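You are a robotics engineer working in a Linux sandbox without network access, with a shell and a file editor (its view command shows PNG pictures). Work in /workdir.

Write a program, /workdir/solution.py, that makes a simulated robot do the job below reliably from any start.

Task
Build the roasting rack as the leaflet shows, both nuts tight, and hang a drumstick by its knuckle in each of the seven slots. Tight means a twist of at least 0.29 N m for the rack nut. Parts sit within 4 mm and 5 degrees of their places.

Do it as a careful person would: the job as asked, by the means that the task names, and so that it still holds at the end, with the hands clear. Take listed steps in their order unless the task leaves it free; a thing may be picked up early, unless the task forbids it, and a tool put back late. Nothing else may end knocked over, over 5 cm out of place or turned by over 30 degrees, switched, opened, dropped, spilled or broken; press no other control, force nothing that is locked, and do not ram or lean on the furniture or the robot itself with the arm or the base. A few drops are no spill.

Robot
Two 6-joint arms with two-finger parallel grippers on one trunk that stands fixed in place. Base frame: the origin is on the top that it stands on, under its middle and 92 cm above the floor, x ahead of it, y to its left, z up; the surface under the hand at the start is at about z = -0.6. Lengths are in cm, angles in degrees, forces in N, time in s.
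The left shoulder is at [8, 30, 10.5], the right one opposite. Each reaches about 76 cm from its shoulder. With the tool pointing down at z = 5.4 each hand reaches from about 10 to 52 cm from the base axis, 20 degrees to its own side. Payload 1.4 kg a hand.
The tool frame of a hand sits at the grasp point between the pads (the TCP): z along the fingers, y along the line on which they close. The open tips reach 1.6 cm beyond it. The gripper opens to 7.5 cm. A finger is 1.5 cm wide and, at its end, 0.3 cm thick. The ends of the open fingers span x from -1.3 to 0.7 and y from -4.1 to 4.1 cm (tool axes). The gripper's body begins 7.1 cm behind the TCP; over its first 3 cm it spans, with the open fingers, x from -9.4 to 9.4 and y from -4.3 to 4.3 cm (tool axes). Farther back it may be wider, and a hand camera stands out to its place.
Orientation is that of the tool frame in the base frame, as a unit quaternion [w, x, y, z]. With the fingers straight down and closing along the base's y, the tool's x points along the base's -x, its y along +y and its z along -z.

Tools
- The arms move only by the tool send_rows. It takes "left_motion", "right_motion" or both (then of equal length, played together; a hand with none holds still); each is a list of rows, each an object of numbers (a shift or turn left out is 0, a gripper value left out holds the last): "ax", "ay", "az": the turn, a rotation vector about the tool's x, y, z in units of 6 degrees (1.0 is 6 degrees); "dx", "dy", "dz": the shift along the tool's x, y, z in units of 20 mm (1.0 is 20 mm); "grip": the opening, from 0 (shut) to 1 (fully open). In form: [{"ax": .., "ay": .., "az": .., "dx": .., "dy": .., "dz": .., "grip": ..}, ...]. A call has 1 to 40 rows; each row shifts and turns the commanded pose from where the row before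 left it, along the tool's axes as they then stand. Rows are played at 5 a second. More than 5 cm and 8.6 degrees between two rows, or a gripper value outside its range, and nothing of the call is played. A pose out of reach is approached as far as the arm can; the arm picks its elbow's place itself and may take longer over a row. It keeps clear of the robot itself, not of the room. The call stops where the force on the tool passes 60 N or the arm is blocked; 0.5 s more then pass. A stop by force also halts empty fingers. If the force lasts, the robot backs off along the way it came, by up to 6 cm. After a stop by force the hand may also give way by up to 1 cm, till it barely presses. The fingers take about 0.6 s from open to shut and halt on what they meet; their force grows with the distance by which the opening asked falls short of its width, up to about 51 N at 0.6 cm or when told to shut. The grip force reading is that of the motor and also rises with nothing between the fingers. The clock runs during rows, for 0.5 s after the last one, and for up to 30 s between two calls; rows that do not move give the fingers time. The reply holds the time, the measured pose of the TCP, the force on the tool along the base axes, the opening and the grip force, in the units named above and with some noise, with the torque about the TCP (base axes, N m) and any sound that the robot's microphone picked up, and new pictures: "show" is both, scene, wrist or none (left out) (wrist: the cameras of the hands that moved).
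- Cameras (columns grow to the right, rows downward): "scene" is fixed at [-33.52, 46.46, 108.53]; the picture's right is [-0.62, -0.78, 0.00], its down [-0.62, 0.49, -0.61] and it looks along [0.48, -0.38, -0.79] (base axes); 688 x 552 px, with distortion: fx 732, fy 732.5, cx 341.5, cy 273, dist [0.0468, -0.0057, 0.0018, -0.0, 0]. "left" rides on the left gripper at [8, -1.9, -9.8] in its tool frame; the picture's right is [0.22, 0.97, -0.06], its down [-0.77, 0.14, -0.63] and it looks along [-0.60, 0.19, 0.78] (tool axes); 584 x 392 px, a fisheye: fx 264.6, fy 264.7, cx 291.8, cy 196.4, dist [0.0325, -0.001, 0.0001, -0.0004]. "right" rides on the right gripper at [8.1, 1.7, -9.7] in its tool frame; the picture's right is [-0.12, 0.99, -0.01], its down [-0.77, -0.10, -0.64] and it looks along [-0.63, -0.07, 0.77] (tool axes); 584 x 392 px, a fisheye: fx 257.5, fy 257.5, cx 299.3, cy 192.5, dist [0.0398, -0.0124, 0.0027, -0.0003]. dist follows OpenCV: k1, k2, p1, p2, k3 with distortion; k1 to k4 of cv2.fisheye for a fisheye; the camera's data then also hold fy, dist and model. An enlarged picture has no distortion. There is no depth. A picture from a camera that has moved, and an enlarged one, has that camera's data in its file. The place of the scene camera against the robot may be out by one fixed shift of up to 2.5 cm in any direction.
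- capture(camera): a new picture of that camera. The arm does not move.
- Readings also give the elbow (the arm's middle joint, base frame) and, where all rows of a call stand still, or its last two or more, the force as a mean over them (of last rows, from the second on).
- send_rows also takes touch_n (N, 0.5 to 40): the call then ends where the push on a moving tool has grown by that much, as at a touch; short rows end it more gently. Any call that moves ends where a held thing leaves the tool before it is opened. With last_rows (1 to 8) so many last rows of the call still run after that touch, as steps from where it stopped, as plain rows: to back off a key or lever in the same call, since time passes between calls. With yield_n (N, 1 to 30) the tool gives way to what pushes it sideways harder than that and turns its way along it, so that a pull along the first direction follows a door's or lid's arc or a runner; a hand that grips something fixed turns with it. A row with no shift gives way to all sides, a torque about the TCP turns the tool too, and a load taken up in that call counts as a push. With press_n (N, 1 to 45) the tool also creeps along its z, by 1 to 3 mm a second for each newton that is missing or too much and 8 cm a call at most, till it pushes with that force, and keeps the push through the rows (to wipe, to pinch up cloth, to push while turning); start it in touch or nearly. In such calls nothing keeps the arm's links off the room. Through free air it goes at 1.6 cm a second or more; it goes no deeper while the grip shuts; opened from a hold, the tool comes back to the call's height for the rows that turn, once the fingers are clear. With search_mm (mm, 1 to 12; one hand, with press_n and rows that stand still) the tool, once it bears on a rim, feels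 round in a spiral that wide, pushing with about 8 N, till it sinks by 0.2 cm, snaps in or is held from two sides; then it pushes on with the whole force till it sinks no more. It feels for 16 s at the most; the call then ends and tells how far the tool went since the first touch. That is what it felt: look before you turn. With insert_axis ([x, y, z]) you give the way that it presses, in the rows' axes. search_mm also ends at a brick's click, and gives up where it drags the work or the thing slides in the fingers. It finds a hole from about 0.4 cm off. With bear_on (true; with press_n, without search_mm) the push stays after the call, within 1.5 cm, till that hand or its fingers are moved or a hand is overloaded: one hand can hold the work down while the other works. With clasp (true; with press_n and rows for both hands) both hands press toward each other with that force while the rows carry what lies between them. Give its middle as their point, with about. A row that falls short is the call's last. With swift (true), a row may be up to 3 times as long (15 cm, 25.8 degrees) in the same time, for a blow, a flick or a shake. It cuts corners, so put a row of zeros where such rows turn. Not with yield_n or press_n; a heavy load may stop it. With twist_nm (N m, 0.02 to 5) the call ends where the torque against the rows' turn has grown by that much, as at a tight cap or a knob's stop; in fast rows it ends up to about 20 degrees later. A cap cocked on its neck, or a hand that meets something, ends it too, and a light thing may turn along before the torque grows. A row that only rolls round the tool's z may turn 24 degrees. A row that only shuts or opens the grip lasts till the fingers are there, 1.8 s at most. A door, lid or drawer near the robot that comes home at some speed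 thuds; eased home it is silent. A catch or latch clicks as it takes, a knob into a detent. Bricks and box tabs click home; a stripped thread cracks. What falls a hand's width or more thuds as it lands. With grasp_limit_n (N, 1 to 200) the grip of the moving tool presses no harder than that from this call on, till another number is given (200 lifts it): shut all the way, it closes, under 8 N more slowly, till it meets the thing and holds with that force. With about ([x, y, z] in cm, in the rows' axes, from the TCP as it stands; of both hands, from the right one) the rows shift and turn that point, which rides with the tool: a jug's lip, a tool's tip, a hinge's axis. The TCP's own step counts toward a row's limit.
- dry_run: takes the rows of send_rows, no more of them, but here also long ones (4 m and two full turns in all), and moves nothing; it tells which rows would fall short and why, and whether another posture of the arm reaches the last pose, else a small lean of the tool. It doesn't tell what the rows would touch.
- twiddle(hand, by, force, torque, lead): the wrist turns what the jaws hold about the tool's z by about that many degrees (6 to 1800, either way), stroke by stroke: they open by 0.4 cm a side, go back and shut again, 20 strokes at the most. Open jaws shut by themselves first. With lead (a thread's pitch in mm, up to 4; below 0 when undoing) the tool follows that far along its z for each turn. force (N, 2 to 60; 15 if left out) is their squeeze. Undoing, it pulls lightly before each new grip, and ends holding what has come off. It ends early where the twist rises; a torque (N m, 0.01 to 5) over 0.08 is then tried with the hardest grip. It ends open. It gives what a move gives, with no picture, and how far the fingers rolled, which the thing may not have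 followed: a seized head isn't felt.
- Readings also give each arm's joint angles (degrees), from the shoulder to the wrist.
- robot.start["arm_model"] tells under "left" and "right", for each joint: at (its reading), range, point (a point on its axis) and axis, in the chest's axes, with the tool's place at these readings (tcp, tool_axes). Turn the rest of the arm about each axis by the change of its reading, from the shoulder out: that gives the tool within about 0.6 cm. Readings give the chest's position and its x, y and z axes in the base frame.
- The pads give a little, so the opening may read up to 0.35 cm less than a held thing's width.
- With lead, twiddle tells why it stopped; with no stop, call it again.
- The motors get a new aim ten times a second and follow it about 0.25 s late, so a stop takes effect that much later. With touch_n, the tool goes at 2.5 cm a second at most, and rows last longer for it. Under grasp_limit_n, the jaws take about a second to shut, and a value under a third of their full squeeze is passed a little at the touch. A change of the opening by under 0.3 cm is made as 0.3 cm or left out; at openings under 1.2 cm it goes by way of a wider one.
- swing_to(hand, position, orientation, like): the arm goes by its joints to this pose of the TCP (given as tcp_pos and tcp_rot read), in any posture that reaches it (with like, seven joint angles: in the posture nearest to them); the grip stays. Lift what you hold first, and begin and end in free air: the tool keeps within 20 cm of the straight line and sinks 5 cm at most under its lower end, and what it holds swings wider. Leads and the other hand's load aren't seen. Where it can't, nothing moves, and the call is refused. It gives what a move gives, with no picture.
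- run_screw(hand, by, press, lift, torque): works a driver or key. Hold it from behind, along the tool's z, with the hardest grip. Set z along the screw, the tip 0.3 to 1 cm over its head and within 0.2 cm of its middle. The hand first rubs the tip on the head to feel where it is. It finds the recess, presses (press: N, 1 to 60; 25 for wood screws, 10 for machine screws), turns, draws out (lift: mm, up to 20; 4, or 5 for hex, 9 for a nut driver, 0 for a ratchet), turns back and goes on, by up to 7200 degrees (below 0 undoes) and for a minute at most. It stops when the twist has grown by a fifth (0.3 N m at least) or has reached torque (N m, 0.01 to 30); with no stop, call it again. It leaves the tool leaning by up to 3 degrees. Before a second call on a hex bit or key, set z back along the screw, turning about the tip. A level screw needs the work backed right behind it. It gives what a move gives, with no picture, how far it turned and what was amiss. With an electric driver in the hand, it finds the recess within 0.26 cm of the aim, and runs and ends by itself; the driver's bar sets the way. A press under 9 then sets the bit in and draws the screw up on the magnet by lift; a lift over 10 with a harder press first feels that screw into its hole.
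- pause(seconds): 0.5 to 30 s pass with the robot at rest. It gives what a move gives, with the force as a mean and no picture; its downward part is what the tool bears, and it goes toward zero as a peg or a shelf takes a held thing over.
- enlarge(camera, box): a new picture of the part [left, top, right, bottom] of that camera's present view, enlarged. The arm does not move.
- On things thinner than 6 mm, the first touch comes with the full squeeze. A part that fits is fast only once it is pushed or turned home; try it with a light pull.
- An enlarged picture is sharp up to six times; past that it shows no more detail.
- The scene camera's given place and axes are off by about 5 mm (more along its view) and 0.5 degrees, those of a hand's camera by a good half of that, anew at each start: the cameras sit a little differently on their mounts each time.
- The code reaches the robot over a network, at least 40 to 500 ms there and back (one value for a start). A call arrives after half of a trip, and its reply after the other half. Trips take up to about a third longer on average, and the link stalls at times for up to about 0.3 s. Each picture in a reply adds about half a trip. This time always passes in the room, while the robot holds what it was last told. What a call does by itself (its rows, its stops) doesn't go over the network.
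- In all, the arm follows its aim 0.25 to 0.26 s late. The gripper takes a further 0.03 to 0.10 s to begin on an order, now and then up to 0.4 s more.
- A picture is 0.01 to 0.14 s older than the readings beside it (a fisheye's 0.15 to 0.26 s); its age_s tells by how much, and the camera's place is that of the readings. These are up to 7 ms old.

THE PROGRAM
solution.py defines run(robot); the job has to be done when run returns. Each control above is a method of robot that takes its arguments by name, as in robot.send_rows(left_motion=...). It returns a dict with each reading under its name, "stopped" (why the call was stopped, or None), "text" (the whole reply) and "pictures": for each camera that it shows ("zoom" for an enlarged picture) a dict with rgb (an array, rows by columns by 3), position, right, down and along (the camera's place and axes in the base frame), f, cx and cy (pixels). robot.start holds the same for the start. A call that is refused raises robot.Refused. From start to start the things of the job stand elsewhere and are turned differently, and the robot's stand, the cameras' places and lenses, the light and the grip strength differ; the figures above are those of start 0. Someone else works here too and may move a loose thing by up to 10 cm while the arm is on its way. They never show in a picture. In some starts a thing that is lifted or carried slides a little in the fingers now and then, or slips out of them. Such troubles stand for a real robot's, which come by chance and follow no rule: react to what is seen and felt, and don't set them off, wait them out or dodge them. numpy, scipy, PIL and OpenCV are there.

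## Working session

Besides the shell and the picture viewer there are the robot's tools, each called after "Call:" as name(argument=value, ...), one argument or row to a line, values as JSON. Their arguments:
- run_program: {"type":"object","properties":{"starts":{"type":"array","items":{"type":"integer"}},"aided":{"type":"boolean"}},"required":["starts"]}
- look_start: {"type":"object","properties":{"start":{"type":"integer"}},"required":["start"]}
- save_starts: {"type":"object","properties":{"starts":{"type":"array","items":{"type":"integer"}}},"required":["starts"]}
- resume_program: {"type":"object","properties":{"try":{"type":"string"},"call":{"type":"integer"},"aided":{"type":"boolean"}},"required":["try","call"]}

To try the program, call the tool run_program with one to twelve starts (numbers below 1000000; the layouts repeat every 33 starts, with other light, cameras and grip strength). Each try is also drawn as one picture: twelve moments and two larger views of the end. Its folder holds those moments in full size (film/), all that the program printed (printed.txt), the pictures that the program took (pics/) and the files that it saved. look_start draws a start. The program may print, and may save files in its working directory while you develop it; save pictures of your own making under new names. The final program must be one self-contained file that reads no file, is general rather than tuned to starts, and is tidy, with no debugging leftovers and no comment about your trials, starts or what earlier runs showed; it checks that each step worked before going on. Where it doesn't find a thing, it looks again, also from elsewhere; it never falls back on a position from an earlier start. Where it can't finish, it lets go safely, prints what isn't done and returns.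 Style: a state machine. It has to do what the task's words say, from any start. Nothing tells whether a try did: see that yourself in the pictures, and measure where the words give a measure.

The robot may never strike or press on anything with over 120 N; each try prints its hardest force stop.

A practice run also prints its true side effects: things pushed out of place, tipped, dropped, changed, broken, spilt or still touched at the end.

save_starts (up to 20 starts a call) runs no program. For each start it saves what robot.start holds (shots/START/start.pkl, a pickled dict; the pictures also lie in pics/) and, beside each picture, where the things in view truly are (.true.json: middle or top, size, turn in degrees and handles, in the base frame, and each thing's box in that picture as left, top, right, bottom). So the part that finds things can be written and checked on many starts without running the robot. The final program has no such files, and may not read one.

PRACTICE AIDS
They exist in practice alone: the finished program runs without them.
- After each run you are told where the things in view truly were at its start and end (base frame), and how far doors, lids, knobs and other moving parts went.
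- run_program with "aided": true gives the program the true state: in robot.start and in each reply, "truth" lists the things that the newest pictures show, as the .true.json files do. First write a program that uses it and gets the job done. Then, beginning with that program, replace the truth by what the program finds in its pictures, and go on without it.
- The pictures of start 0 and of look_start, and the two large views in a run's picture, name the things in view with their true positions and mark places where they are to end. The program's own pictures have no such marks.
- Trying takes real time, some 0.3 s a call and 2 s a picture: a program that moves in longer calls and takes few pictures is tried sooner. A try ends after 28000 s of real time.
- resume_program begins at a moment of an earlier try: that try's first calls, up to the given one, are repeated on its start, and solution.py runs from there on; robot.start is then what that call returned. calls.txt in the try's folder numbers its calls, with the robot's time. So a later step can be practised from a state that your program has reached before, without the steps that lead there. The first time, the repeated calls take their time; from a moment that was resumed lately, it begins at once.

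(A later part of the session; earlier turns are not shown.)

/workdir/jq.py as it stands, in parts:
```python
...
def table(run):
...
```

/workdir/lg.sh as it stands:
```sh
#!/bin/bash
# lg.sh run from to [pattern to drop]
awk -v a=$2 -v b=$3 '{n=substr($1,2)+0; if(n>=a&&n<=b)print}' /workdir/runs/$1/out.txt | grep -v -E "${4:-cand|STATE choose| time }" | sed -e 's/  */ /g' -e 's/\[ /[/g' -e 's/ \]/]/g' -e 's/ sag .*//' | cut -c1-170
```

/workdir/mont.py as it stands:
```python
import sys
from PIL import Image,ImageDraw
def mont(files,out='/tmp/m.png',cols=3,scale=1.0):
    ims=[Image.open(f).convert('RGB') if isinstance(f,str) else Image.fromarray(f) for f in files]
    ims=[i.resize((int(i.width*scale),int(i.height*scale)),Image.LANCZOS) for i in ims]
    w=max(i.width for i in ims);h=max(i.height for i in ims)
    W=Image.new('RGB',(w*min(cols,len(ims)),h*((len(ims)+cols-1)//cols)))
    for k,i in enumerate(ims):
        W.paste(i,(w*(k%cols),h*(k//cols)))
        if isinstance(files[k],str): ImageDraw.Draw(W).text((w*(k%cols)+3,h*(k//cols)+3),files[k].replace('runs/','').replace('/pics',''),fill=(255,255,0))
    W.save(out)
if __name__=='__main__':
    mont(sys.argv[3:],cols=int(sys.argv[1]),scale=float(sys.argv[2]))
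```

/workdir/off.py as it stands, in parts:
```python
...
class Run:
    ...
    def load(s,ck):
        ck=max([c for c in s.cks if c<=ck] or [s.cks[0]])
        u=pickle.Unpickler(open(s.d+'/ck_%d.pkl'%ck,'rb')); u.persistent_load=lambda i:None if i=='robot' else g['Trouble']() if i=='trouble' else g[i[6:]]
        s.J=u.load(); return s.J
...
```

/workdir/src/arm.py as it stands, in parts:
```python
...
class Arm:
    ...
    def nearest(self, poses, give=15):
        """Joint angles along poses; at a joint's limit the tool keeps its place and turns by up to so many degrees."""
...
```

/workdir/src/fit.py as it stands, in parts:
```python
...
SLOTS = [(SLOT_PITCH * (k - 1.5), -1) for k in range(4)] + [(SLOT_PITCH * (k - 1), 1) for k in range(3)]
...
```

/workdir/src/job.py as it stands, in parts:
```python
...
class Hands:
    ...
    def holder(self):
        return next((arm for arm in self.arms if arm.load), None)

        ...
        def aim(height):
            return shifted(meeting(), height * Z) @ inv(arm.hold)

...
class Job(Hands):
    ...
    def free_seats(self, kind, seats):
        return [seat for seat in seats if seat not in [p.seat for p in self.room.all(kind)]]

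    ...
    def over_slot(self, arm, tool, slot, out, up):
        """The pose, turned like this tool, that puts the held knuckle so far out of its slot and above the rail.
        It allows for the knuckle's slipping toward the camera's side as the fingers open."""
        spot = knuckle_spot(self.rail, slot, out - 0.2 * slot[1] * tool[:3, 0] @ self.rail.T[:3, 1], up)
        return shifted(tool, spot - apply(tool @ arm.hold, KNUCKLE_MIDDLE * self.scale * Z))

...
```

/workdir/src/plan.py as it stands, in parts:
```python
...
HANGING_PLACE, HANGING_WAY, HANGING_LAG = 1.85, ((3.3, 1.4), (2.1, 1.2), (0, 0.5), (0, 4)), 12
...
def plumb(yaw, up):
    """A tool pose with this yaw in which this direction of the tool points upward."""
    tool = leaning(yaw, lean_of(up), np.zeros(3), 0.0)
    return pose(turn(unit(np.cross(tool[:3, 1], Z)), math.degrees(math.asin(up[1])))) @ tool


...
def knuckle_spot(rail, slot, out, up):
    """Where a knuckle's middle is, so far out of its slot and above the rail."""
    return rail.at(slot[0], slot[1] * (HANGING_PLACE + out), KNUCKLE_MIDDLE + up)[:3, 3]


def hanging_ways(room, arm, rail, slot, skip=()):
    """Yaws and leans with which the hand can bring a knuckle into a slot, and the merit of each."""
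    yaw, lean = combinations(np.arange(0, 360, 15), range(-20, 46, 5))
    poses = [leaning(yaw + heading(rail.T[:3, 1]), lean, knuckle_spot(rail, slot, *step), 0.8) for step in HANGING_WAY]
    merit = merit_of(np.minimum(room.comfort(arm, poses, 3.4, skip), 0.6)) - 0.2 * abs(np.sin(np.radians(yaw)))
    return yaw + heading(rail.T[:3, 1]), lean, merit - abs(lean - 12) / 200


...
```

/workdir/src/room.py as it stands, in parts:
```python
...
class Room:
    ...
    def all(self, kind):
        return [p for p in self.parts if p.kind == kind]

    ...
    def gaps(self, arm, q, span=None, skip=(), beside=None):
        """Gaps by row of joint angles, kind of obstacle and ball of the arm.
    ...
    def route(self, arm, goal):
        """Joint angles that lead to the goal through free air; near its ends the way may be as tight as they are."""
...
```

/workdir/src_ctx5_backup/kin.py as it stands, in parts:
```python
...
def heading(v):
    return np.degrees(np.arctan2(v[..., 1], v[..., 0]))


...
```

```bash
cd /workdir && python jq.py 026_start65 700 722 | cut -c1-200; ./lg.sh 026_start65 696 830 "cand|STATE choose| time |seen" | cut -c1-150
```

```text
700 r 11 q -50.9 38.2 66.9 70.3 -4.4 -34.3 | c-q -0.6 0.8 -0.5 -0.2 -0.3 -0.2 | p 33.3 -61.7 6.3 | F -3 4 -2 tz 0.05 op 4.41  
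703 r 1 q -52.0 39.2 65.8 70.6 -4.6 -34.7 | c-q -0.5 1.0 -1.1 0.4 -0.6 -0.3 | p 32.9 -62.5 6.0 | F -2 4 -1 tz 0.03 op 4.41  
704 r 7 q -51.9 40.1 73.7 61.5 -4.8 -35.0 | c-q -0.5 1.2 0.5 -0.8 -0.1 0.3 | p 33.0 -62.5 1.9 | F 1 -1 5 tz 0.00 op 4.41  
705 r 1 q -52.0 40.3 73.4 61.8 -4.5 -34.9 | c-q -0.4 1.0 -0.2 -0.5 -0.5 0.1 | p 32.9 -62.5 1.9 | F -2 3 1 tz 0.03 op 4.41  
706 r 1 q -51.9 40.3 73.4 61.8 -4.8 -35.1 | c-q -0.3 1.0 -0.1 -1.1 -0.5 0.1 | p 33.0 -62.5 1.9 | F -1 2 2 tz 0.00 op 4.45  
707 r 1 q -52.0 40.2 73.5 61.7 -4.8 -35.0 | c-q -0.4 1.2 -0.3 -1.1 -0.3 0.4 | p 32.9 -62.6 1.9 | F -1 3 2 tz -0.08 op 4.41  
708 r 1 q -51.9 40.3 73.3 61.8 -4.8 -35.0 | c-q -0.4 1.3 -0.3 -1.2 -0.4 0.2 | p 33.0 -62.5 1.9 | F -3 3 2 tz -0.02 op 4.41  
709 r 1 q -51.9 40.4 73.2 62.0 -4.8 -34.9 | c-q -0.3 1.2 -0.2 -1.4 -0.4 0.1 | p 32.9 -62.5 1.9 | F -0 0 2 tz 0.00 op 4.14 G0.0 
710 r 1 q -51.7 40.1 73.5 61.1 -4.3 -35.3 | c-q -0.6 1.4 -0.5 -0.5 -0.8 0.5 | p 33.4 -62.6 1.9 | F 0 -0 3 tz 0.01 op 5.74 G5.7 
711 r 6 q -51.6 40.0 66.8 68.5 -4.4 -35.3 | c-q -0.4 -0.8 -1.0 0.5 0.2 0.1 | p 33.4 -62.6 5.0 | F -0 0 -1 tz 0.04 op 5.74  
712 r 1 q -51.6 40.0 66.6 68.6 -4.5 -35.4 | c-q -0.4 -0.8 -0.8 0.4 0.3 0.2 | p 33.4 -62.6 5.1 | F 1 -1 -0 tz 0.03 op 4.45 G4.4 
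713 r 3 q -51.8 39.8 66.3 69.5 -4.7 -35.2 | c-q -0.6 0.3 -1.5 1.0 -0.3 0.5 | p 33.1 -62.6 5.3 | F -0 1 -1 tz -0.02 op 4.45  
716 r 7 q -51.9 40.5 73.1 61.6 -4.7 -35.1 | c-q -0.4 1.2 0.8 -1.3 -0.4 0.6 | p 33.1 -62.7 1.9 | F 2 -1 6 tz 0.04 op 4.45  
717 r 1 q -51.9 40.5 73.1 61.7 -4.7 -35.0 | c-q -0.4 0.9 0.6 -1.1 -0.5 0.6 | p 33.1 -62.7 1.9 | F 2 -0 4 tz 0.00 op 4.45  
718 r 1 q -52.0 40.7 72.7 62.0 -4.9 -35.0 | c-q -0.4 0.7 0.9 -1.5 -0.4 0.6 | p 33.0 -62.7 1.9 | F 1 -0 3 tz 0.01 op 4.14 G0.0 
719 r 1 q -51.7 40.6 72.7 61.4 -4.4 -35.1 | c-q -0.6 0.7 0.9 -0.8 -0.8 0.7 | p 33.4 -62.8 1.9 | F 2 0 4 tz -0.02 op 5.74 G5.7 
720 r 6 q -51.6 40.2 66.4 68.4 -4.6 -35.2 | c-q -0.5 -0.4 -1.5 0.9 0.2 0.3 | p 33.5 -62.7 5.0 | F -1 -0 -0 tz -0.01 op 5.74  
721 r 27 q -17.2 31.0 75.0 76.6 -33.6 101.7 | c-q -0.0 -0.7 0.3 0.2 -0.6 0.7 | p 41.2 -54.3 13.3 | F 2 -1 0 tz -0.02 op 5.74  
[697] fit104 knuckle [22.21 -21.83 14.76] d [-0.23 0.09 -0.] [0.69 -0.02 0.] sup 0.85 0.37 40 L
[697] hung (-8.7, -1) [-0.04 -2.09 0.]
[697] STATE hang_drumstick
[697] fetch knuckle [34.26 -62.46 2.01] right 0.57 z [0.01 -0.17 -0.98]
[702] fit105 drumstick [33.96 -63.11 2.01] d [-0.2 -0.64 -0.01] [-0.1 -0. -1.09] sup 0.72 0.41 71 -
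[708] miss [0.08 -0.02 -0.14] [-3.1 3.1 1.5]
[709] open 1.79 0.10
[709] TROUBLE hang_drumstick the fingers have missed the knuckle
[709] STATE recover
[711] STATE hang_drumstick
[711] fetch knuckle [33.96 -63.11 2.01] right 0.61 z [0.01 -0.17 -0.98]
[715] fit106 drumstick [33.98 -63.14 2.02] d [0. -0.03 -0.] [-0.17 -0.01 0.15] sup 0.74 0.44 70 -
[717] miss [-0.02 0.04 -0.09] [1.8 -0.2 4.]
[718] open 1.79 0.90
[718] TROUBLE hang_drumstick the fingers have missed the knuckle
[718] STATE recover
[720] STATE search
[729] adopt drumstick [34.36 -62.58 2.] [0.05 -1. -0.08] 0.52 0.88
[729] STATE hang_drumstick
[729] fetch knuckle [41.59 -62.28 1.88] right 0.48 z [0.03 -0.34 -0.94]
[733] fit107 drumstick [41.5 -62.18 1.87] d [-0.01 0.11 -0.02] [-0.11 -0.01 -0.98] sup 0.79 0.45 71 L
[738] miss [-0.25 -0.06 0.01] [-1.6 0.4 2.1]
[741] open 0.08 2.60
[744] fit108 drumstick [41.29 -57.96 13.68] d [0.04 -0. 0.02] [0. 0.14 0.] sup 0.78 0.45 118 LL
[744] upright 23.38 slant 3.60 tilt 0.12 way 332.62 25 0.07 1.90 [0.11 -0.01 0.72]
[744] TROUBLE hang_drumstick there is no free way
[744] STATE recover
[745] STATE hang_drumstick
[747] fit109 drumstick [41.34 -58.09 13.6] d [0.01 -0. 0.] [-0.02 0.04 0.] sup 0.69 0.42 113 LL
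[747] upright 23.49 slant 3.85 tilt 0.11 way 332.62 25 0.03 8.00 [0.06 0. 0.82]
[747] TROUBLE hang_drumstick there is no free way
[747] STATE recover
[753] STATE hang_drumstick
[753] fetch knuckle [34.36 -62.58 2.] right 0.56 z [0.03 -0.5 -0.87]
[757] fit110 drumstick [34.01 -63.18 2.04] d [-0.37 -0.6 0.03] [-0.13 -0. 0.19] sup 0.70 0.37 89 -
[763] miss [0.18 0.06 -0.1] [1.6 0. 5.]
[764] open 0.58 0.60
[764] TROUBLE hang_drumstick the fingers have missed the knuckle
[764] STATE recover
[766] STATE hang_drumstick
[766] fetch knuckle [34.01 -63.18 2.04] right 1.27 z [0.01 -0.17 -0.98]
[770] fit111 drumstick [34.09 -63.13 2.05] d [0.04 0.05 0.] [-0.06 -0. 0.4] sup 0.81 0.48 70 -
[775] miss [-0.11 0.03 0.] [2.4 -2. 4.9]
[776] open 0.08 2.20
[779] fit112 drumstick [33.94 -58.68 13.6] d [0.02 0.01 0.01] [-0.15 0.2 -0.] sup 0.78 0.44 126 LL
[779] upright 12.35 slant 3.07 tilt -0.11 way 332.62 25 0.04 1.20 [0.12 -0.07 0.78]
[782] fit113 drumstick [36.69 -64.13 14.61] d [0.05 -0. 0.02] [-0.01 0.23 -0.] sup 0.67 0.35 128 LL
[782] upright 17.41 slant -8.76 tilt -0.08 way 332.62 20 -0.30 2.10 [0.17 -0.01 0.72]
[782] TROUBLE hang_drumstick there is no free way
[782] STATE recover
[783] STATE hang_drumstick
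[785] fit114 drumstick [36.66 -64.64 14.72] d [0.02 0.01 0.01] [-0.08 0.07 0.] sup 0.66 0.36 121 --
[785] upright 20.73 slant -6.44 tilt -0.08 way 2.62 20 -0.47 7.30 [0.07 -0.05 0.79]
[785] TROUBLE hang_drumstick there is no free way
[785] STATE recover
[791] STATE hang_drumstick
[791] fetch knuckle [34.09 -63.13 2.05] right 1.03 z [0.01 -0.17 -0.98]
[795] fit115 drumstick [34.36 -62.92 2.05] d [0.35 0.22 0.] [0.06 0.01 -0.94] sup 0.82 0.48 73 -
[801] miss [-0.06 -0.14 0.02] [0.7 -3. 3.1]
[804] open 0.08 2.50
[806] TROUBLE hang_drumstick stopped in row 15 (right hand): the held thing left the tool; the commanded pose is now the measured one
[806] STATE recover
[807] STATE hang_drumstick
```

```bash
cd /workdir && cat > a_.py <<'E'
from off import *
import time
R=Run('026_start65',745); J=R.J; room=J.room
print(J.tray.T[:3,3], heading(J.tray.T[:3,0]), J.scale,[ (p.seat,p.T[:3,3]) for p in room.all('drumstick')])
arm=J.holder(); slots=J.free_seats('drumstick',SLOTS); slot=slots[0]; print(slot, knuckle_spot(J.rail,slot,0,0))
for a in J.arms:
    yaw,lean,merit=hanging_ways(room,a,J.rail,slot)
    print(a.hand,[(int(yaw[k]),int(lean[k]),round(float(merit[k]),2)) for k in np.argsort(-merit)[:14]])
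yaw,lean,merit=hanging_ways(room,arm,J.rail,slot)
for k in np.argsort(-merit)[:3]:
  tool = plumb(yaw[k], arm.hold[:3, 2])
  hidden = np.clip(-slot[1] * tool[:3, 0] @ J.rail.T[:3, 1], 0, 1)
  for way in (HANGING_WAY[0] + hidden * np.array([0.9, 3.1]),HANGING_WAY[0],HANGING_WAY[1],(3.3,4),(3.3,8),(3.3,12)):
    T=J.over_slot(arm, tool, slot, *way)
    q=arm.nearest(T[None],99); G=room.gaps(arm,q)[0]
    print(yaw[k],hidden,way,q.round(0),G.min(1),G.argmin(1))
    if way is not HANGING_WAY[0]: continue
    t=time.time()
    try: print(np.round(room.route(arm,q[0])))
    except Trouble as e: print(e)
    print(time.time()-t)
G=room.gaps(arm,arm.aim[None])[0]; print(arm.aim,G.min(1),G.argmin(1))
E
python a_.py | cut -c1-300
```

```text
[ 22.38 -31.27  -0.16] -102.38262239964347 1.050260222866775 [((-8.7, -1), array([ 22.21, -21.83,  14.76])), (None, array([ 23.21, -11.12,   2.06])), (None, array([34.37, -9.27,  2.19])), ((8.7, -1), array([ 18.71, -39.58,  14.9 ])), ((-2.9, -1), array([ 20.94, -27.72,  14.79])), (None, array([ 41.5
(2.9, -1) [ 19.82 -33.83  15.47]
left [(-12, 10, -39.76), (167, 10, -39.76), (167, 15, -39.77), (-12, 15, -39.77), (-12, 5, -39.78), (167, 5, -39.78), (167, 20, -39.79), (-12, 20, -39.79), (167, 0, -39.81), (-12, 0, -39.81), (332, 10, -39.81), (2, 10, -39.81), (182, 10, -39.81), (152, 10, -39.81)]
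right [(332, 25, 0.03), (2, 25, -0.15), (332, 20, -0.27), (317, 25, -0.42), (2, 20, -0.49), (317, 30, -0.51), (317, 20, -0.88), (2, 30, -9.9), (-12, 15, -10.08), (332, 15, -10.21), (17, 25, -10.24), (17, 20, -10.32), (2, 15, -10.36), (317, 35, -10.38)]
332.6215615158283 0.0 [3.3 1.4] [[-29. -46. 122.  84.   8.  -1.]] [ 1.38  3.57  4.5  42.7  -0.35] [59 45 43 48 36]
332.6215615158283 0.0 (3.3, 1.4) [[-29. -46. 122.  84.   8.  -1.]] [ 1.38  3.57  4.5  42.7  -0.35] [59 45 43 48 36]
there is no free way
4.486529111862183
332.6215615158283 0.0 (2.1, 1.2) [[-27. -43. 122.  81.   7.  -3.]] [ 0.12  4.82  4.31 43.58  0.11] [59 45 43 48 36]
332.6215615158283 0.0 (3.3, 4) [[-29. -43. 115.  88.   7.  -1.]] [ 0.54  3.57  7.23 42.88  0.78] [62 45 43 48 36]
332.6215615158283 0.0 (3.3, 8) [[-26. -48. 107.  88.   4.  -4.]] [-1.89  4.03 11.54 42.99  2.52] [43 60 60 48 36]
332.6215615158283 0.0 (3.3, 12) [[-23. -49.  99.  88.   3.  -6.]] [ 2.25  5.43 15.81 43.47  0.18] [60 46 60 48 39]
2.621561515828308 0.0 [3.3 1.4] [[-35. -40. 120.  88.  20.  34.]] [ 1.33  3.49  4.49 42.1   0.71] [43 60 43 48 36]
2.621561515828308 0.0 (3.3, 1.4) [[-35. -40. 120.  88.  20.  34.]] [ 1.33  3.49  4.49 42.1   0.71] [43 60 43 48 36]
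there is no free way
4.391550064086914
2.621561515828308 0.0 (2.1, 1.2) [[-33. -38. 120.  85.  19.  32.]] [ 0.15  4.73  4.3  42.91  0.79] [42 60 43 47 36]
2.621561515828308 0.0 (3.3, 4) [[-31. -45. 116.  88.  16.  28.]] [ 0.03  3.6   7.24 41.94  1.32] [45 60 60 48 36]
2.621561515828308 0.0 (3.3, 8) [[-27. -48. 108.  88.  12.  23.]] [-2.04  3.76 11.53 42.44  2.3 ] [43 60 60 48 39]
2.621561515828308 0.0 (3.3, 12) [[-22. -49. 100.  88.   8.  18.]] [ 2.28  5.43 15.85 44.01  0.11] [60 46 60 48 39]
332.6215615158283 0.0 [3.3 1.4] [[-29. -46. 122.  84.   8.  -1.]] [ 1.38  3.57  4.5  42.7  -0.35] [59 45 43 48 36]
332.6215615158283 0.0 (3.3, 1.4) [[-29. -46. 122.  84.   8.  -1.]] [ 1.38  3.57  4.5  42.7  -0.35] [59 45 43 48 36]
there is no free way
4.4723060131073
332.6215615158283 0.0 (2.1, 1.2) [[-27. -43. 122.  81.   7.  -3.]] [ 0.12  4.82  4.31 43.58  0.11] [59 45 43 48 36]
332.6215615158283 0.0 (3.3, 4) [[-29. -43. 115.  88.   7.  -1.]] [ 0.54  3.57  7.23 42.88  0.78] [62 45 43 48 36]
332.6215615158283 0.0 (3.3, 8) [[-26. -48. 107.  88.   4.  -4.]] [-1.89  4.03 11.54 42.99  2.52] [43 60 60 48 36]
332.6215615158283 0.0 (3.3, 12) [[-23. -49.  99.  88.   3.  -6.]] [ 2.25  5.43 15.81 43.47  0.18] [60 46 60 48 39]
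[-37.75  38.91  45.08  85.29 -14.58 -47.4 ] [ 3.12  4.94  2.93 56.11 15.44] [43 52 60 46 37]
```

```bash
cd /workdir && python jq.py 026_start45 316 324 | cut -c1-200;  python jq.py 026_start48 472 479 | cut -c1-200; python jq.py 026_start65 418 426 | cut -c1-200; cat dry.py dry.sh
```

```text
316 r 2 q 55.0 -7.9 104.2 79.9 0.9 -35.1 | c-q -1.0 0.8 2.5 -1.4 0.4 -2.9 | p 16.0 -10.9 15.8 | F -0 1 12 tz 0.44 op 2.37  
317 r 1 q 55.3 -8.1 104.2 80.0 0.8 -35.0 | c-q -0.5 0.2 0.3 -0.3 0.1 0.3 | p 15.9 -10.9 15.8 | F 0 1 1 tz 0.07 op 2.37  
318 r 1 q 55.2 -8.1 104.2 80.0 0.9 -35.0 | c-q -0.3 0.2 0.2 -0.2 0.1 0.3 | p 15.9 -10.9 15.8 | F 1 -0 -1 tz -0.03 op 4.38 G4.4 
319 l 5 q -53.9 -8.1 98.0 74.7 -16.8 -45.3 | c-q -0.1 0.6 -1.0 0.8 0.4 -0.0 | p 20.0 7.8 18.5 | F -1 2 -2 tz 0.01 op 1.15  
320 l 17 q -0.4 -20.2 84.7 85.7 -0.3 -0.5 | c-q 0.2 -0.1 -0.8 0.3 0.5 0.5 | p 26.6 29.8 28.2 | F 0 -0 -2 tz 0.00 op 1.15  
321 r 5 q 55.1 -6.2 95.1 87.6 1.0 -35.0 | c-q 0.4 -2.6 -1.7 0.6 -0.8 -0.0 | p 15.9 -10.8 19.1 | F -2 -2 -1 tz 0.04 op 4.38  
323 r 1 q 55.1 -6.1 94.8 87.7 0.9 -34.9 | c-q 0.0 -0.1 0.3 -0.1 0.1 -0.0 | p 16.0 -10.8 19.1 | F 0 1 -0 tz -0.01 op 4.38 G4.4 
324 r 8 q 62.8 -14.7 98.7 87.4 -13.9 -74.3 | c-q 0.2 -0.1 0.1 0.4 -0.4 -0.7 | p 15.7 -10.8 20.1 | F 1 0 -0 tz 0.07 op 4.38  
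472 r 1 q 1.3 -32.0 116.9 82.3 -12.6 -39.0 | c-q -0.5 0.7 -0.2 -0.2 0.3 0.1 | p 19.9 -30.6 16.7 | F -2 1 1 tz 0.03 op 2.58  
473 r 1 q 1.1 -31.9 116.9 82.3 -12.5 -39.0 | c-q -0.3 0.5 -0.2 -0.2 0.2 0.0 | p 19.9 -30.6 16.6 | F 0 0 -0 tz -0.02 op 4.79 G4.8 
474 l 4 q -64.1 19.7 66.5 67.8 -15.2 -26.8 | c-q -0.0 0.8 -1.0 0.6 0.2 -0.1 | p 22.1 -8.8 19.7 | F -2 5 -4 tz 0.01 op 1.09  
475 l 21 q -0.5 -20.2 83.7 85.6 -0.2 0.1 | c-q 0.5 -0.1 0.3 0.2 0.0 -0.1 | p 26.7 29.8 28.7 | F 2 -1 3 tz 0.02 op 1.09  
476 r 5 q 1.1 -30.3 108.8 87.2 -12.4 -38.4 | c-q -0.0 -1.9 -2.9 0.9 0.4 0.9 | p 20.1 -30.6 19.7 | F 0 1 -2 tz -0.05 op 4.79  
478 r 1 q 1.2 -30.2 108.7 87.3 -12.5 -38.5 | c-q -0.1 -0.1 0.1 -0.1 0.1 0.2 | p 20.1 -30.6 19.7 | F -0 -0 0 tz -0.01 op 4.79 G4.8 
479 r 3 q 4.5 -33.5 108.0 87.2 -15.7 -41.3 | c-q 0.3 -0.1 -0.8 0.6 -0.7 -0.8 | p 20.0 -30.6 20.9 | F -0 -0 -2 tz -0.02 op 4.79  
418 r 24 q 28.0 -17.1 102.2 87.6 14.6 64.3 | c-q -0.6 -0.6 0.5 0.1 0.6 1.0 | p 22.9 -20.6 19.3 | F 1 1 0 tz -0.08 op 2.62  
421 r 4 q 27.6 -15.0 104.2 87.8 15.9 65.7 | c-q -0.9 0.4 0.4 0.0 0.7 1.2 | p 22.6 -20.5 17.8 | F -2 0 -1 tz -0.03 op 2.62  
422 r 1 q 27.7 -14.6 104.2 87.7 15.9 65.9 | c-q -0.9 0.3 0.1 0.4 0.7 1.1 | p 22.6 -20.5 17.7 | F -0 0 0 tz 0.00 op 2.62  
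423 r 1 q 27.7 -14.6 104.2 87.7 15.9 65.9 | c-q -1.1 -0.6 -0.2 0.5 0.8 1.3 | p 22.6 -20.5 17.7 | F -1 1 0 tz -0.05 op 2.62  
425 r 4 q 27.6 -14.7 104.3 87.6 15.9 66.0 | c-q 0.0 0.1 -0.1 0.1 -0.1 -0.1 | p 22.6 -20.5 17.6 | F -0 -1 -0 tz 0.00 op 2.62  
426 r 6 q 27.2 -20.8 99.9 87.6 16.1 63.5 | c-q -0.3 -0.3 -0.8 0.3 -0.0 0.1 | p 22.8 -20.4 21.4 | F -0 -0 -3 tz 0.04 op 2.62  
# dry.py starts... : run the state machine on a perfect kinematic robot with true part poses (no vision)
import sys,json,glob,pickle,time,os
import numpy as np
np.set_printoptions(precision=1,suppress=True,linewidth=200)
exec(''.join(open('/workdir/src/%s.py'%x).read() for x in 'kin cam fit find arm room plan job'.split()))
V=int(os.environ.get('V',0)); LOG=[]
def P(*a):
    LOG.append(a)
    if V and a[0] not in('fast','wrench','above','below','miss','open','held','seen','home','pushed'): print(*['%.2f'%x if isinstance(x,float) else x for x in a])
def checkpoint(*a): pass
class Fake:
    class Refused(Exception): pass
    def __init__(s,n):
        s.start=pickle.load(open(f'/workdir/shots/{n%33}/start.pkl','rb')); s.T={h:forward(h,np.array([0,-8,82,84,0,0.])) for h in SIDE}; s.op={h:7.5 for h in SIDE}
        s.rows=0; s.worst=np.full(5,9.)
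    def reply(s):
        r=dict(stopped=None,text='')
        for h in SIDE:
            x,y,z,w=Rotation.from_matrix(s.T[h][:3,:3]).as_quat()
            r.update({h+'_tcp_pos':s.T[h][:3,3],h+'_tcp_rot':[w,x,y,z],h+'_opening':s.op[h],h+'_finger_force':2,h+'_wrist_force':[0,0,0],h+'_ft_torque':[0,0,.6 if hasattr(s,'J') and s.J.part and s.J.part.turns>5.5 else .06]})
        return r
    def send_rows(s,swift,grasp_limit_n,**m):
        (k,rows),=m.items(); h=k[:-7]
        for row in rows:
            s.T[h]=s.T[h]@pose(turn(np.array([row['ax'],row['ay'],row['az']])*6),np.array([row['dx'],row['dy'],row['dz']])*2); s.rows+=1
            if 'grip' in row: s.op[h]=row['grip']*7.5 or WIDTHS[getattr(s.J,'by','nut') if s.J.part.kind=='drumstick' else s.J.part.kind]*s.J.scale
            q=inverse(h,s.T[h])
            if slack(q)<-2.5: P('LIMIT',h,q)
        return s.reply()
class NoView:
    def __getattr__(s,n): return lambda *a,**k:s
Arm.glance=Arm.look=lambda s,*a:NoView()
best_views=lambda v,*a:v
_sweep=Arm.sweep
def sweep(s,way):
    J=s.robot.J; c=np.vstack([s.aim,way]); q=np.vstack([np.linspace(a,b,12) for a,b in zip(c,c[1:])])
    G=J.room.gaps(s,q,beside=J.room.other(s).aim[None]).min((0,2)); s.robot.worst=np.minimum(s.robot.worst,G)
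    if G.min()<0: P('TIGHT',s.hand,J.state,G)
    if len(way)>1: P('vias',len(way)-1,int(effort(c[1:],c[:-1]).sum()),int(effort(c[0],c[-1])))
    if s.load and s.by=='knuckle':
        for x in q: swing(s,s.tool(x))
    _sweep(s,way)
Arm.sweep=sweep
def swing(a,tool):
    g=lean_of(tool[2,:3]); lam=max(a.lam,12) if a.squeeze>3 else a.lam; a.alpha=np.clip(a.alpha,g-lam,g+lam)
class Dry(Job):
    def rise(s):
        
        for a in s.arms: a.reply=a.robot.reply(); a.aim=a.sent=a.q
        n=s.n; th={}; rnd=s.rnd=np.random.default_rng(n)
        for f in glob.glob(f'/workdir/shots/{n%33}/pics/*.true.json'):
            for t in json.load(open(f))['things']: th[t['name'],tuple(t['centre'])]=t
        s.calibration.errors=s.calibration.errors+np.tile(ERROR_SPREAD*np.r_[np.ones(6),np.zeros(15)],2)*rnd.normal(0,1,42)
        tr=next(t for t in th.values() if t['name']=='drip tray'); s.scale=k=tr['size'][0]/29.2; z0=tr['foot_top_z'][0]
        floor=grid(*SPACE,1.0,0); s.room.tall=0*floor[...,0]
        for t in th.values():
            c=np.array(t['centre'])-z0*Z; nm=t['name']
            if nm=='kettle': s.room.tall=25.*(np.minimum(norm(floor[...,:2]-c[:2])-10,norm(floor[...,:2]-t['handles'][0][:2])-4)<0)
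            if 'yaw' not in t: continue
            R=turn(Z,t['yaw']); lo,hi=np.array(t['foot_top_z'])-z0
            if nm=='drip tray': p=s.tray=Part('tray',pose(R,c*(1,1,0)),k); p.seat=0
            elif nm=='slotted rail': p=s.rail=Part('rail',pose(R@turn(Z,180*rnd.integers(2)),(*c[:2],hi)),k)
            elif nm in('rack post','rack nut'): p=Part(nm[5:],pose(R,(*c[:2],lo)),k)
            elif nm=='chicken drumstick': p=Part('drumstick',pose(turn(Z,t['yaw']-90)@turn(Y,95),c)@pose(p=4.55*k*Z),k)
            else: continue
            s.room.parts.append(p)
        for arm in s.arms: arm.rest[0]=SIDE[arm.hand]*np.clip(1.5*(SIDE[arm.hand]*s.tray.T[1,3]-6),0,40)
        s.room.fence(); s.setup(); return 'choose'
    def setup(s): pass
    def track(s,*a,**k): pass
    def grips(s,*a): return True
    def search(s):
        s.room.parts.append(s.room.missing.pop(0)); return 'choose'
    def seize(s,plan,by):
        s.by=by; Job.seize(s,plan,by); a=plan.arm; a.alpha=lean_of(a.hold[:3,2]); a.lam=s.rnd.choice([2,10,20,40])
    def check_hold(s,arm,views): pass
    def past_load(s,arm,views): return views
    def check_swing(s,arm,views):
        swing(arm,arm.tool()); T=leaning(0,arm.alpha,np.zeros(3),0.); arm.hold=inv(T)@dangle(T,arm.grasped); return True
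def test(n,cls=Dry):
    LOG.clear(); r=Fake(n); r.J=J=cls(r); J.n=n; t=time.process_time()
    import io,contextlib
    with contextlib.redirect_stdout(sys.stdout if V else io.StringIO()): J.run()
    m=' '.join('%s%s%.1f'%(a[1][0],a[3][0].upper(),a[4]) for a in LOG if a[0]=='fetch')
    tr=collections.Counter(str(a[2])[:28] for a in LOG if a[0]=='TROUBLE')
    print(n,m,'st',['%d%s'%(a[1]-a[2],'' if a[4] is None else 'b') for a in LOG if a[0]=='stroke'],'NB'*sum(a[0]=='NO BRACE' for a in LOG),'up',sum(a[0]=='upright' for a in LOG),r.worst,'lim',sum(a[0]=='LIMIT' for a in LOG),'%ds'%(time.process_time()-t),dict(tr) or '',flush=True)
    return J
MOST_TROUBLES=6; FRICTION=FRICTION*0
if __name__=='__main__':
    for n in sys.argv[1:]: test(int(n))
#!/bin/bash
# dry.sh offset : all 33 layouts
cd /workdir; export OMP_NUM_THREADS=1; o=${1:-0}; (python ${2:-dry.py} $(seq $o $((o+16))) > /tmp/d1.txt 2>&1 &  python ${2:-dry.py} $(seq $((o+17)) $((o+32))) > /tmp/d2.txt 2>&1; wait); cat /tmp/d1.txt /tmp/d2.txt | sed -E -e 's/  */ /g' -e 's/[pnk][LR](0\.[7-9]|[12]\.[0-9]) //g' -e 's/lim 0 //'
```

```bash
cd /workdir && cat > a_.py <<'E'
from jq import *
import glob
s=pickle.load(open('shots/0/start.pkl','rb')); print([j['range'] for j in s['arm_model']['right']['joints']] if 'joints' in s['arm_model']['right'] else s['arm_model']['right'])
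A=[]
for d in sorted(glob.glob('runs/02[346]*')):
    for i,h,n,c,q,r,g in table(d[5:]):
        if c[3]>87.5 or 'joint 4' in r['text']: A.append((c[3],q[3],d[5:],i,n,'joint 4' in r['text'],r[h+'_joint angles']))
print(len(A))
for a in A:
    if a[5]: print('EV %.2f %.2f'%a[:2],*a[2:])
for a in sorted(A,key=lambda a:-a[0])[:60:4]: print('%.2f %.2f'%a[:2],*a[2:])
print(np.histogram([a[1] for a in A],np.arange(86,91,.25))[0])
E
python a_.py | cut -c1-400
```

```text
{'at': [0.57, 25.47, 0.0, 73.81, 81.73, 89.56, 0.59], 'range': [[-148.0, 173.0], [-88.0, 118.0], [0.0, 0.0], [2.0, 175.0], [-88.0, 88.0], [2.0, 178.0], [-118.0, 118.0]], 'point': [[6.0, -30.0, -4.09], [8.0, -29.98, 0.0], [8.0, -29.98, 0.0], [19.35, -29.87, 23.84], [44.5, -29.62, 25.81], [48.32, -29.58, 18.34], [44.3, -29.59, 14.88]], 'axis': [[0.0, 0.0, 1.0], [-0.0099, 1.0, 0.0], [0.0, 0.0, 0.0], 
222
EV 88.57 87.22 023_start10 493 8 True [55.9, 3.9, 0.0, 87.7, 87.3, 112.1, 86.0]
EV 88.57 87.42 023_start10 495 8 True [55.8, 3.4, 0.0, 87.6, 87.5, 112.2, 85.4]
EV 88.57 87.51 023_start10 497 8 True [55.8, 3.1, 0.0, 87.6, 87.5, 112.3, 85.0]
EV 88.57 87.60 023_start10 499 8 True [55.8, 3.0, 0.0, 87.6, 87.6, 112.3, 84.6]
EV 88.57 87.78 023_start10 501 8 True [55.8, 2.3, 0.0, 87.6, 87.7, 112.3, 84.2]
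EV 88.57 87.79 023_start10 503 8 True [55.7, 2.1, 0.0, 87.6, 87.7, 112.4, 83.8]
EV 88.30 87.32 024_start65 381 5 True [-43.0, -14.1, 0.0, 98.2, 87.3, 101.8, 45.7]
EV 88.20 87.56 026_start45 321 5 True [55.2, -6.2, 0.0, 95.1, 87.6, 89.1, 35.0]
EV 88.12 87.21 026_start48 476 5 True [1.1, -30.2, 0.0, 108.7, 87.3, 102.4, 38.4]
EV 88.21 87.73 026_start65 423 1 True [27.6, -14.7, 0.0, 104.2, 87.7, 74.1, -65.9]
182.28 81.82 023_start2 715 40 False [62.9, -44.3, 0.0, 83.8, 81.8, 88.6, 40.0]
89.92 84.70 024_start58 794 11 False [0.6, -19.5, 0.0, 84.9, 84.7, 89.2, -0.4]
89.92 84.71 024_start58 827 13 False [0.3, -18.8, 0.0, 84.9, 84.6, 89.5, 0.8]
88.91 87.25 024_start56 461 5 False [57.4, -10.9, 0.0, 91.5, 87.2, 73.9, -63.8]
88.76 87.60 026_start45 965 1 False [81.4, 16.2, 0.0, 86.9, 87.6, 112.0, -100.3]
88.65 87.58 024_start56 370 1 False [58.3, -9.2, 0.0, 96.5, 87.6, 103.5, 87.0]
88.57 87.60 023_start10 499 8 True [55.8, 3.0, 0.0, 87.6, 87.6, 112.3, 84.6]
88.57 87.79 023_start10 503 8 True [55.7, 2.1, 0.0, 87.6, 87.7, 112.4, 83.8]
88.55 84.59 024_start58 763 13 False [6.6, -20.0, 0.0, 116.7, 84.6, 88.7, -90.7]
88.49 85.15 023_start7 659 15 False [-19.3, 23.9, 0.0, 67.6, 85.1, 101.8, 68.4]
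88.47 87.37 023_start6 1093 15 False [31.0, 14.0, 0.0, 85.5, 87.4, 127.5, 100.0]
88.41 87.74 026_start45 963 5 False [81.4, 15.4, 0.0, 86.8, 87.8, 112.2, -100.7]
88.39 87.77 026_start45 970 1 False [81.5, 16.4, 0.0, 86.9, 87.8, 112.1, -100.1]
88.35 87.68 026_start45 960 1 False [78.0, 16.1, 0.0, 86.2, 87.6, 111.8, -103.6]
88.33 87.47 026_start33 258 6 False [62.6, -3.2, 0.0, 90.5, 87.5, 111.4, 86.6]
[ 3  2  0 10 21 65 78 18  1  0  0  0  0  0  0  0  0  0  0]
```

```bash
cd /workdir && grep -E "adopt" runs/026_start41/out.txt | cut -c1-120; ./lg.sh 026_start41 985 1300 "STATE choose| time |seen|cand" | cut -c1-150 | head -50; grep -A12 -m1 "cand drumstick" runs/026_start41/out.txt | cut -c1-120; python - <<'E'
import json,glob
S=set()
for f in glob.glob('/workdir/shots/8/pics/*.true.json'):
    for t in json.load(open(f))['things']: S.add((t['name'],tuple(t['centre'])))
for s in sorted(S): print(s)
E
```

```text
[49] adopt rail [ 42.7  -11.18   2.19] [-0.02  0.    1.  ] 0.59 0.88
[49] adopt drumstick [34.24 19.77  2.09] [ 0.12  0.99 -0.08] 0.57 0.92
[49] adopt drumstick [ 34.74 -42.47   2.  ] [-0.18 -0.98 -0.11] 0.55 0.86
[49] adopt drumstick [ 28.04 -41.12   2.01] [-0.19 -0.98 -0.1 ] 0.54 0.86
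[49] adopt drumstick [19.29 21.8   1.98] [ 0.13  0.99 -0.09] 0.54 0.85
[49] adopt drumstick [ 21.34 -39.82   1.98] [-0.19 -0.98 -0.1 ] 0.53 0.84
[49] adopt drumstick [26.76 20.77  2.13] [ 0.13  0.99 -0.08] 0.53 0.90
[49] adopt drumstick [ 14.67 -38.5    2.01] [-0.19 -0.98 -0.1 ] 0.51 0.87
[57] adopt post [35.05 -1.24  0.71] [-0. -0.  1.] 0.54 0.85
[57] adopt post [ 34.94 -22.34   0.76] [-0. -0.  1.] 0.44 0.75
[57] adopt nut [ 35.74 -17.86   0.84] [-0.  0.  1.] 0.67 0.91
[57] adopt nut [33.93 -5.44  0.83] [0. 0. 1.] 0.64 0.92
[990] adopt drumstick [ 31.86 -23.58   2.2 ] [ 0.07 -0.99 -0.08] 0.36 0.64
[1005] adopt drumstick [ 14.6  -38.48   1.96] [-0.19 -0.98 -0.09] 0.51 0.88
[1008] adopt drumstick [ 32.01 -23.37   2.19] [ 0.06 -0.99 -0.08] 0.36 0.63
[990] adopt drumstick [31.86 -23.58 2.2] [0.07 -0.99 -0.08] 0.36 0.64
[990] STATE hang_drumstick
[990] fetch knuckle [31.86 -23.58 2.2] right 1.31 z [-0. 0. -1.]
[994] fit142 drumstick [34.8 -22.29 2.35] d [1.96 1.12 0.1] [-0.66 -0.02 12.23] sup 0.27 0.15 71 L
[994] TROUBLE hang_drumstick the drumstick is not where it was
[994] STATE recover
[994] STATE search
[1005] adopt drumstick [14.6 -38.48 1.96] [-0.19 -0.98 -0.09] 0.51 0.88
[1005] STATE hang_drumstick
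[1005] ease drumstick -9.81 1.91 -10.39 [19.71 -26.98 1.96] [0.19 0.98 -0.09]
[1005] TROUBLE hang_drumstick no hand can move the drumstick
[1005] STATE recover
[1005] STATE hang_drumstick
[1005] ease drumstick -9.23 2.42 -10.47 [19.71 -26.98 1.96] [0.19 0.98 -0.09]
[1005] TROUBLE hang_drumstick no hand can move the drumstick
[1005] STATE recover
[1005] STATE search
[1008] adopt drumstick [32.01 -23.37 2.19] [0.06 -0.99 -0.08] 0.36 0.63
[1008] STATE hang_drumstick
[1008] fetch knuckle [32.01 -23.37 2.19] right 1.70 z [0.01 -0.17 -0.98]
[1012] fit143 drumstick [33.05 -24. 2.15] d [2.19 -0.7 -0.] [0.54 0.04 -14.25] sup 0.32 0.18 59 L
[1012] TROUBLE hang_drumstick the drumstick is not where it was
[1012] STATE recover
[1012] STATE search
[1023] STATE search
[1034] STATE search
[1045] STATE search
[1056] STATE search
[1067] STATE search
[1078] STATE search
[1078] STATE finish
[49] cand drumstick [34.24 19.77  2.09] [ 0.12  0.99 -0.08] 0.57 0.92 0.57
[49] cand drumstick [ 34.74 -42.47   2.  ] [-0.18 -0.98 -0.11] 0.55 0.86 0.55
[49] cand drumstick [ 28.04 -41.12   2.01] [-0.19 -0.98 -0.1 ] 0.54 0.86 0.54
[49] cand drumstick [19.29 21.8   1.98] [ 0.13  0.99 -0.09] 0.54 0.85 0.54
[49] cand drumstick [ 21.34 -39.82   1.98] [-0.19 -0.98 -0.1 ] 0.53 0.84 0.53
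[49] cand drumstick [26.76 20.77  2.13] [ 0.13  0.99 -0.08] 0.53 0.90 0.53
[49] cand drumstick [ 14.67 -38.5    2.01] [-0.19 -0.98 -0.1 ] 0.51 0.87 0.51
[49] cand drumstick [24.31  6.81  2.26] [-0.22 -0.97 -0.04] 0.21 0.36 0.21
[49] cand drumstick [32.94  5.33  1.58] [-0.06 -0.99 -0.13] 0.19 0.34 0.19
[49] cand drumstick [ 17.18 -24.62   2.08] [ 0.18  0.98 -0.06] 0.19 0.34 0.19
[49] cand drumstick [ 23.9  -25.87   1.49] [ 0.17  0.97 -0.15] 0.17 0.34 0.17
[49] cand drumstick [ 30.16 -27.93   1.78] [ 0.11  0.99 -0.11] 0.13 0.25 0.13
[49] adopt drumstick [34.24 19.77  2.09] [ 0.12  0.99 -0.08] 0.57 0.92
('chicken drumstick', (16.4, -33.8, 1.5))
('chicken drumstick', (18.8, 17.7, 1.5))
('chicken drumstick', (23.2, -35.0, 1.5))
('chicken drumstick', (26.3, 16.8, 1.5))
('chicken drumstick', (29.9, -36.3, 1.5))
('chicken drumstick', (33.8, 15.9, 1.5))
('chicken drumstick', (36.6, -37.5, 1.5))
('drip tray', (22.3, -6.9, 0.5))
('kettle', (46.2, 36.6, 10.4))
('kettle switch', (36.4, 35.2, 2.8))
('long chicken board', (27.6, -35.0, -0.6))
('rack nut', (34.4, -4.8, 0.7))
('rack nut', (36.4, -17.3, 0.7))
('rack post', (35.4, -0.6, 7.3))
('rack post', (35.7, -21.8, 7.3))
('slotted rail', (43.3, -10.4, 1.2))
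```

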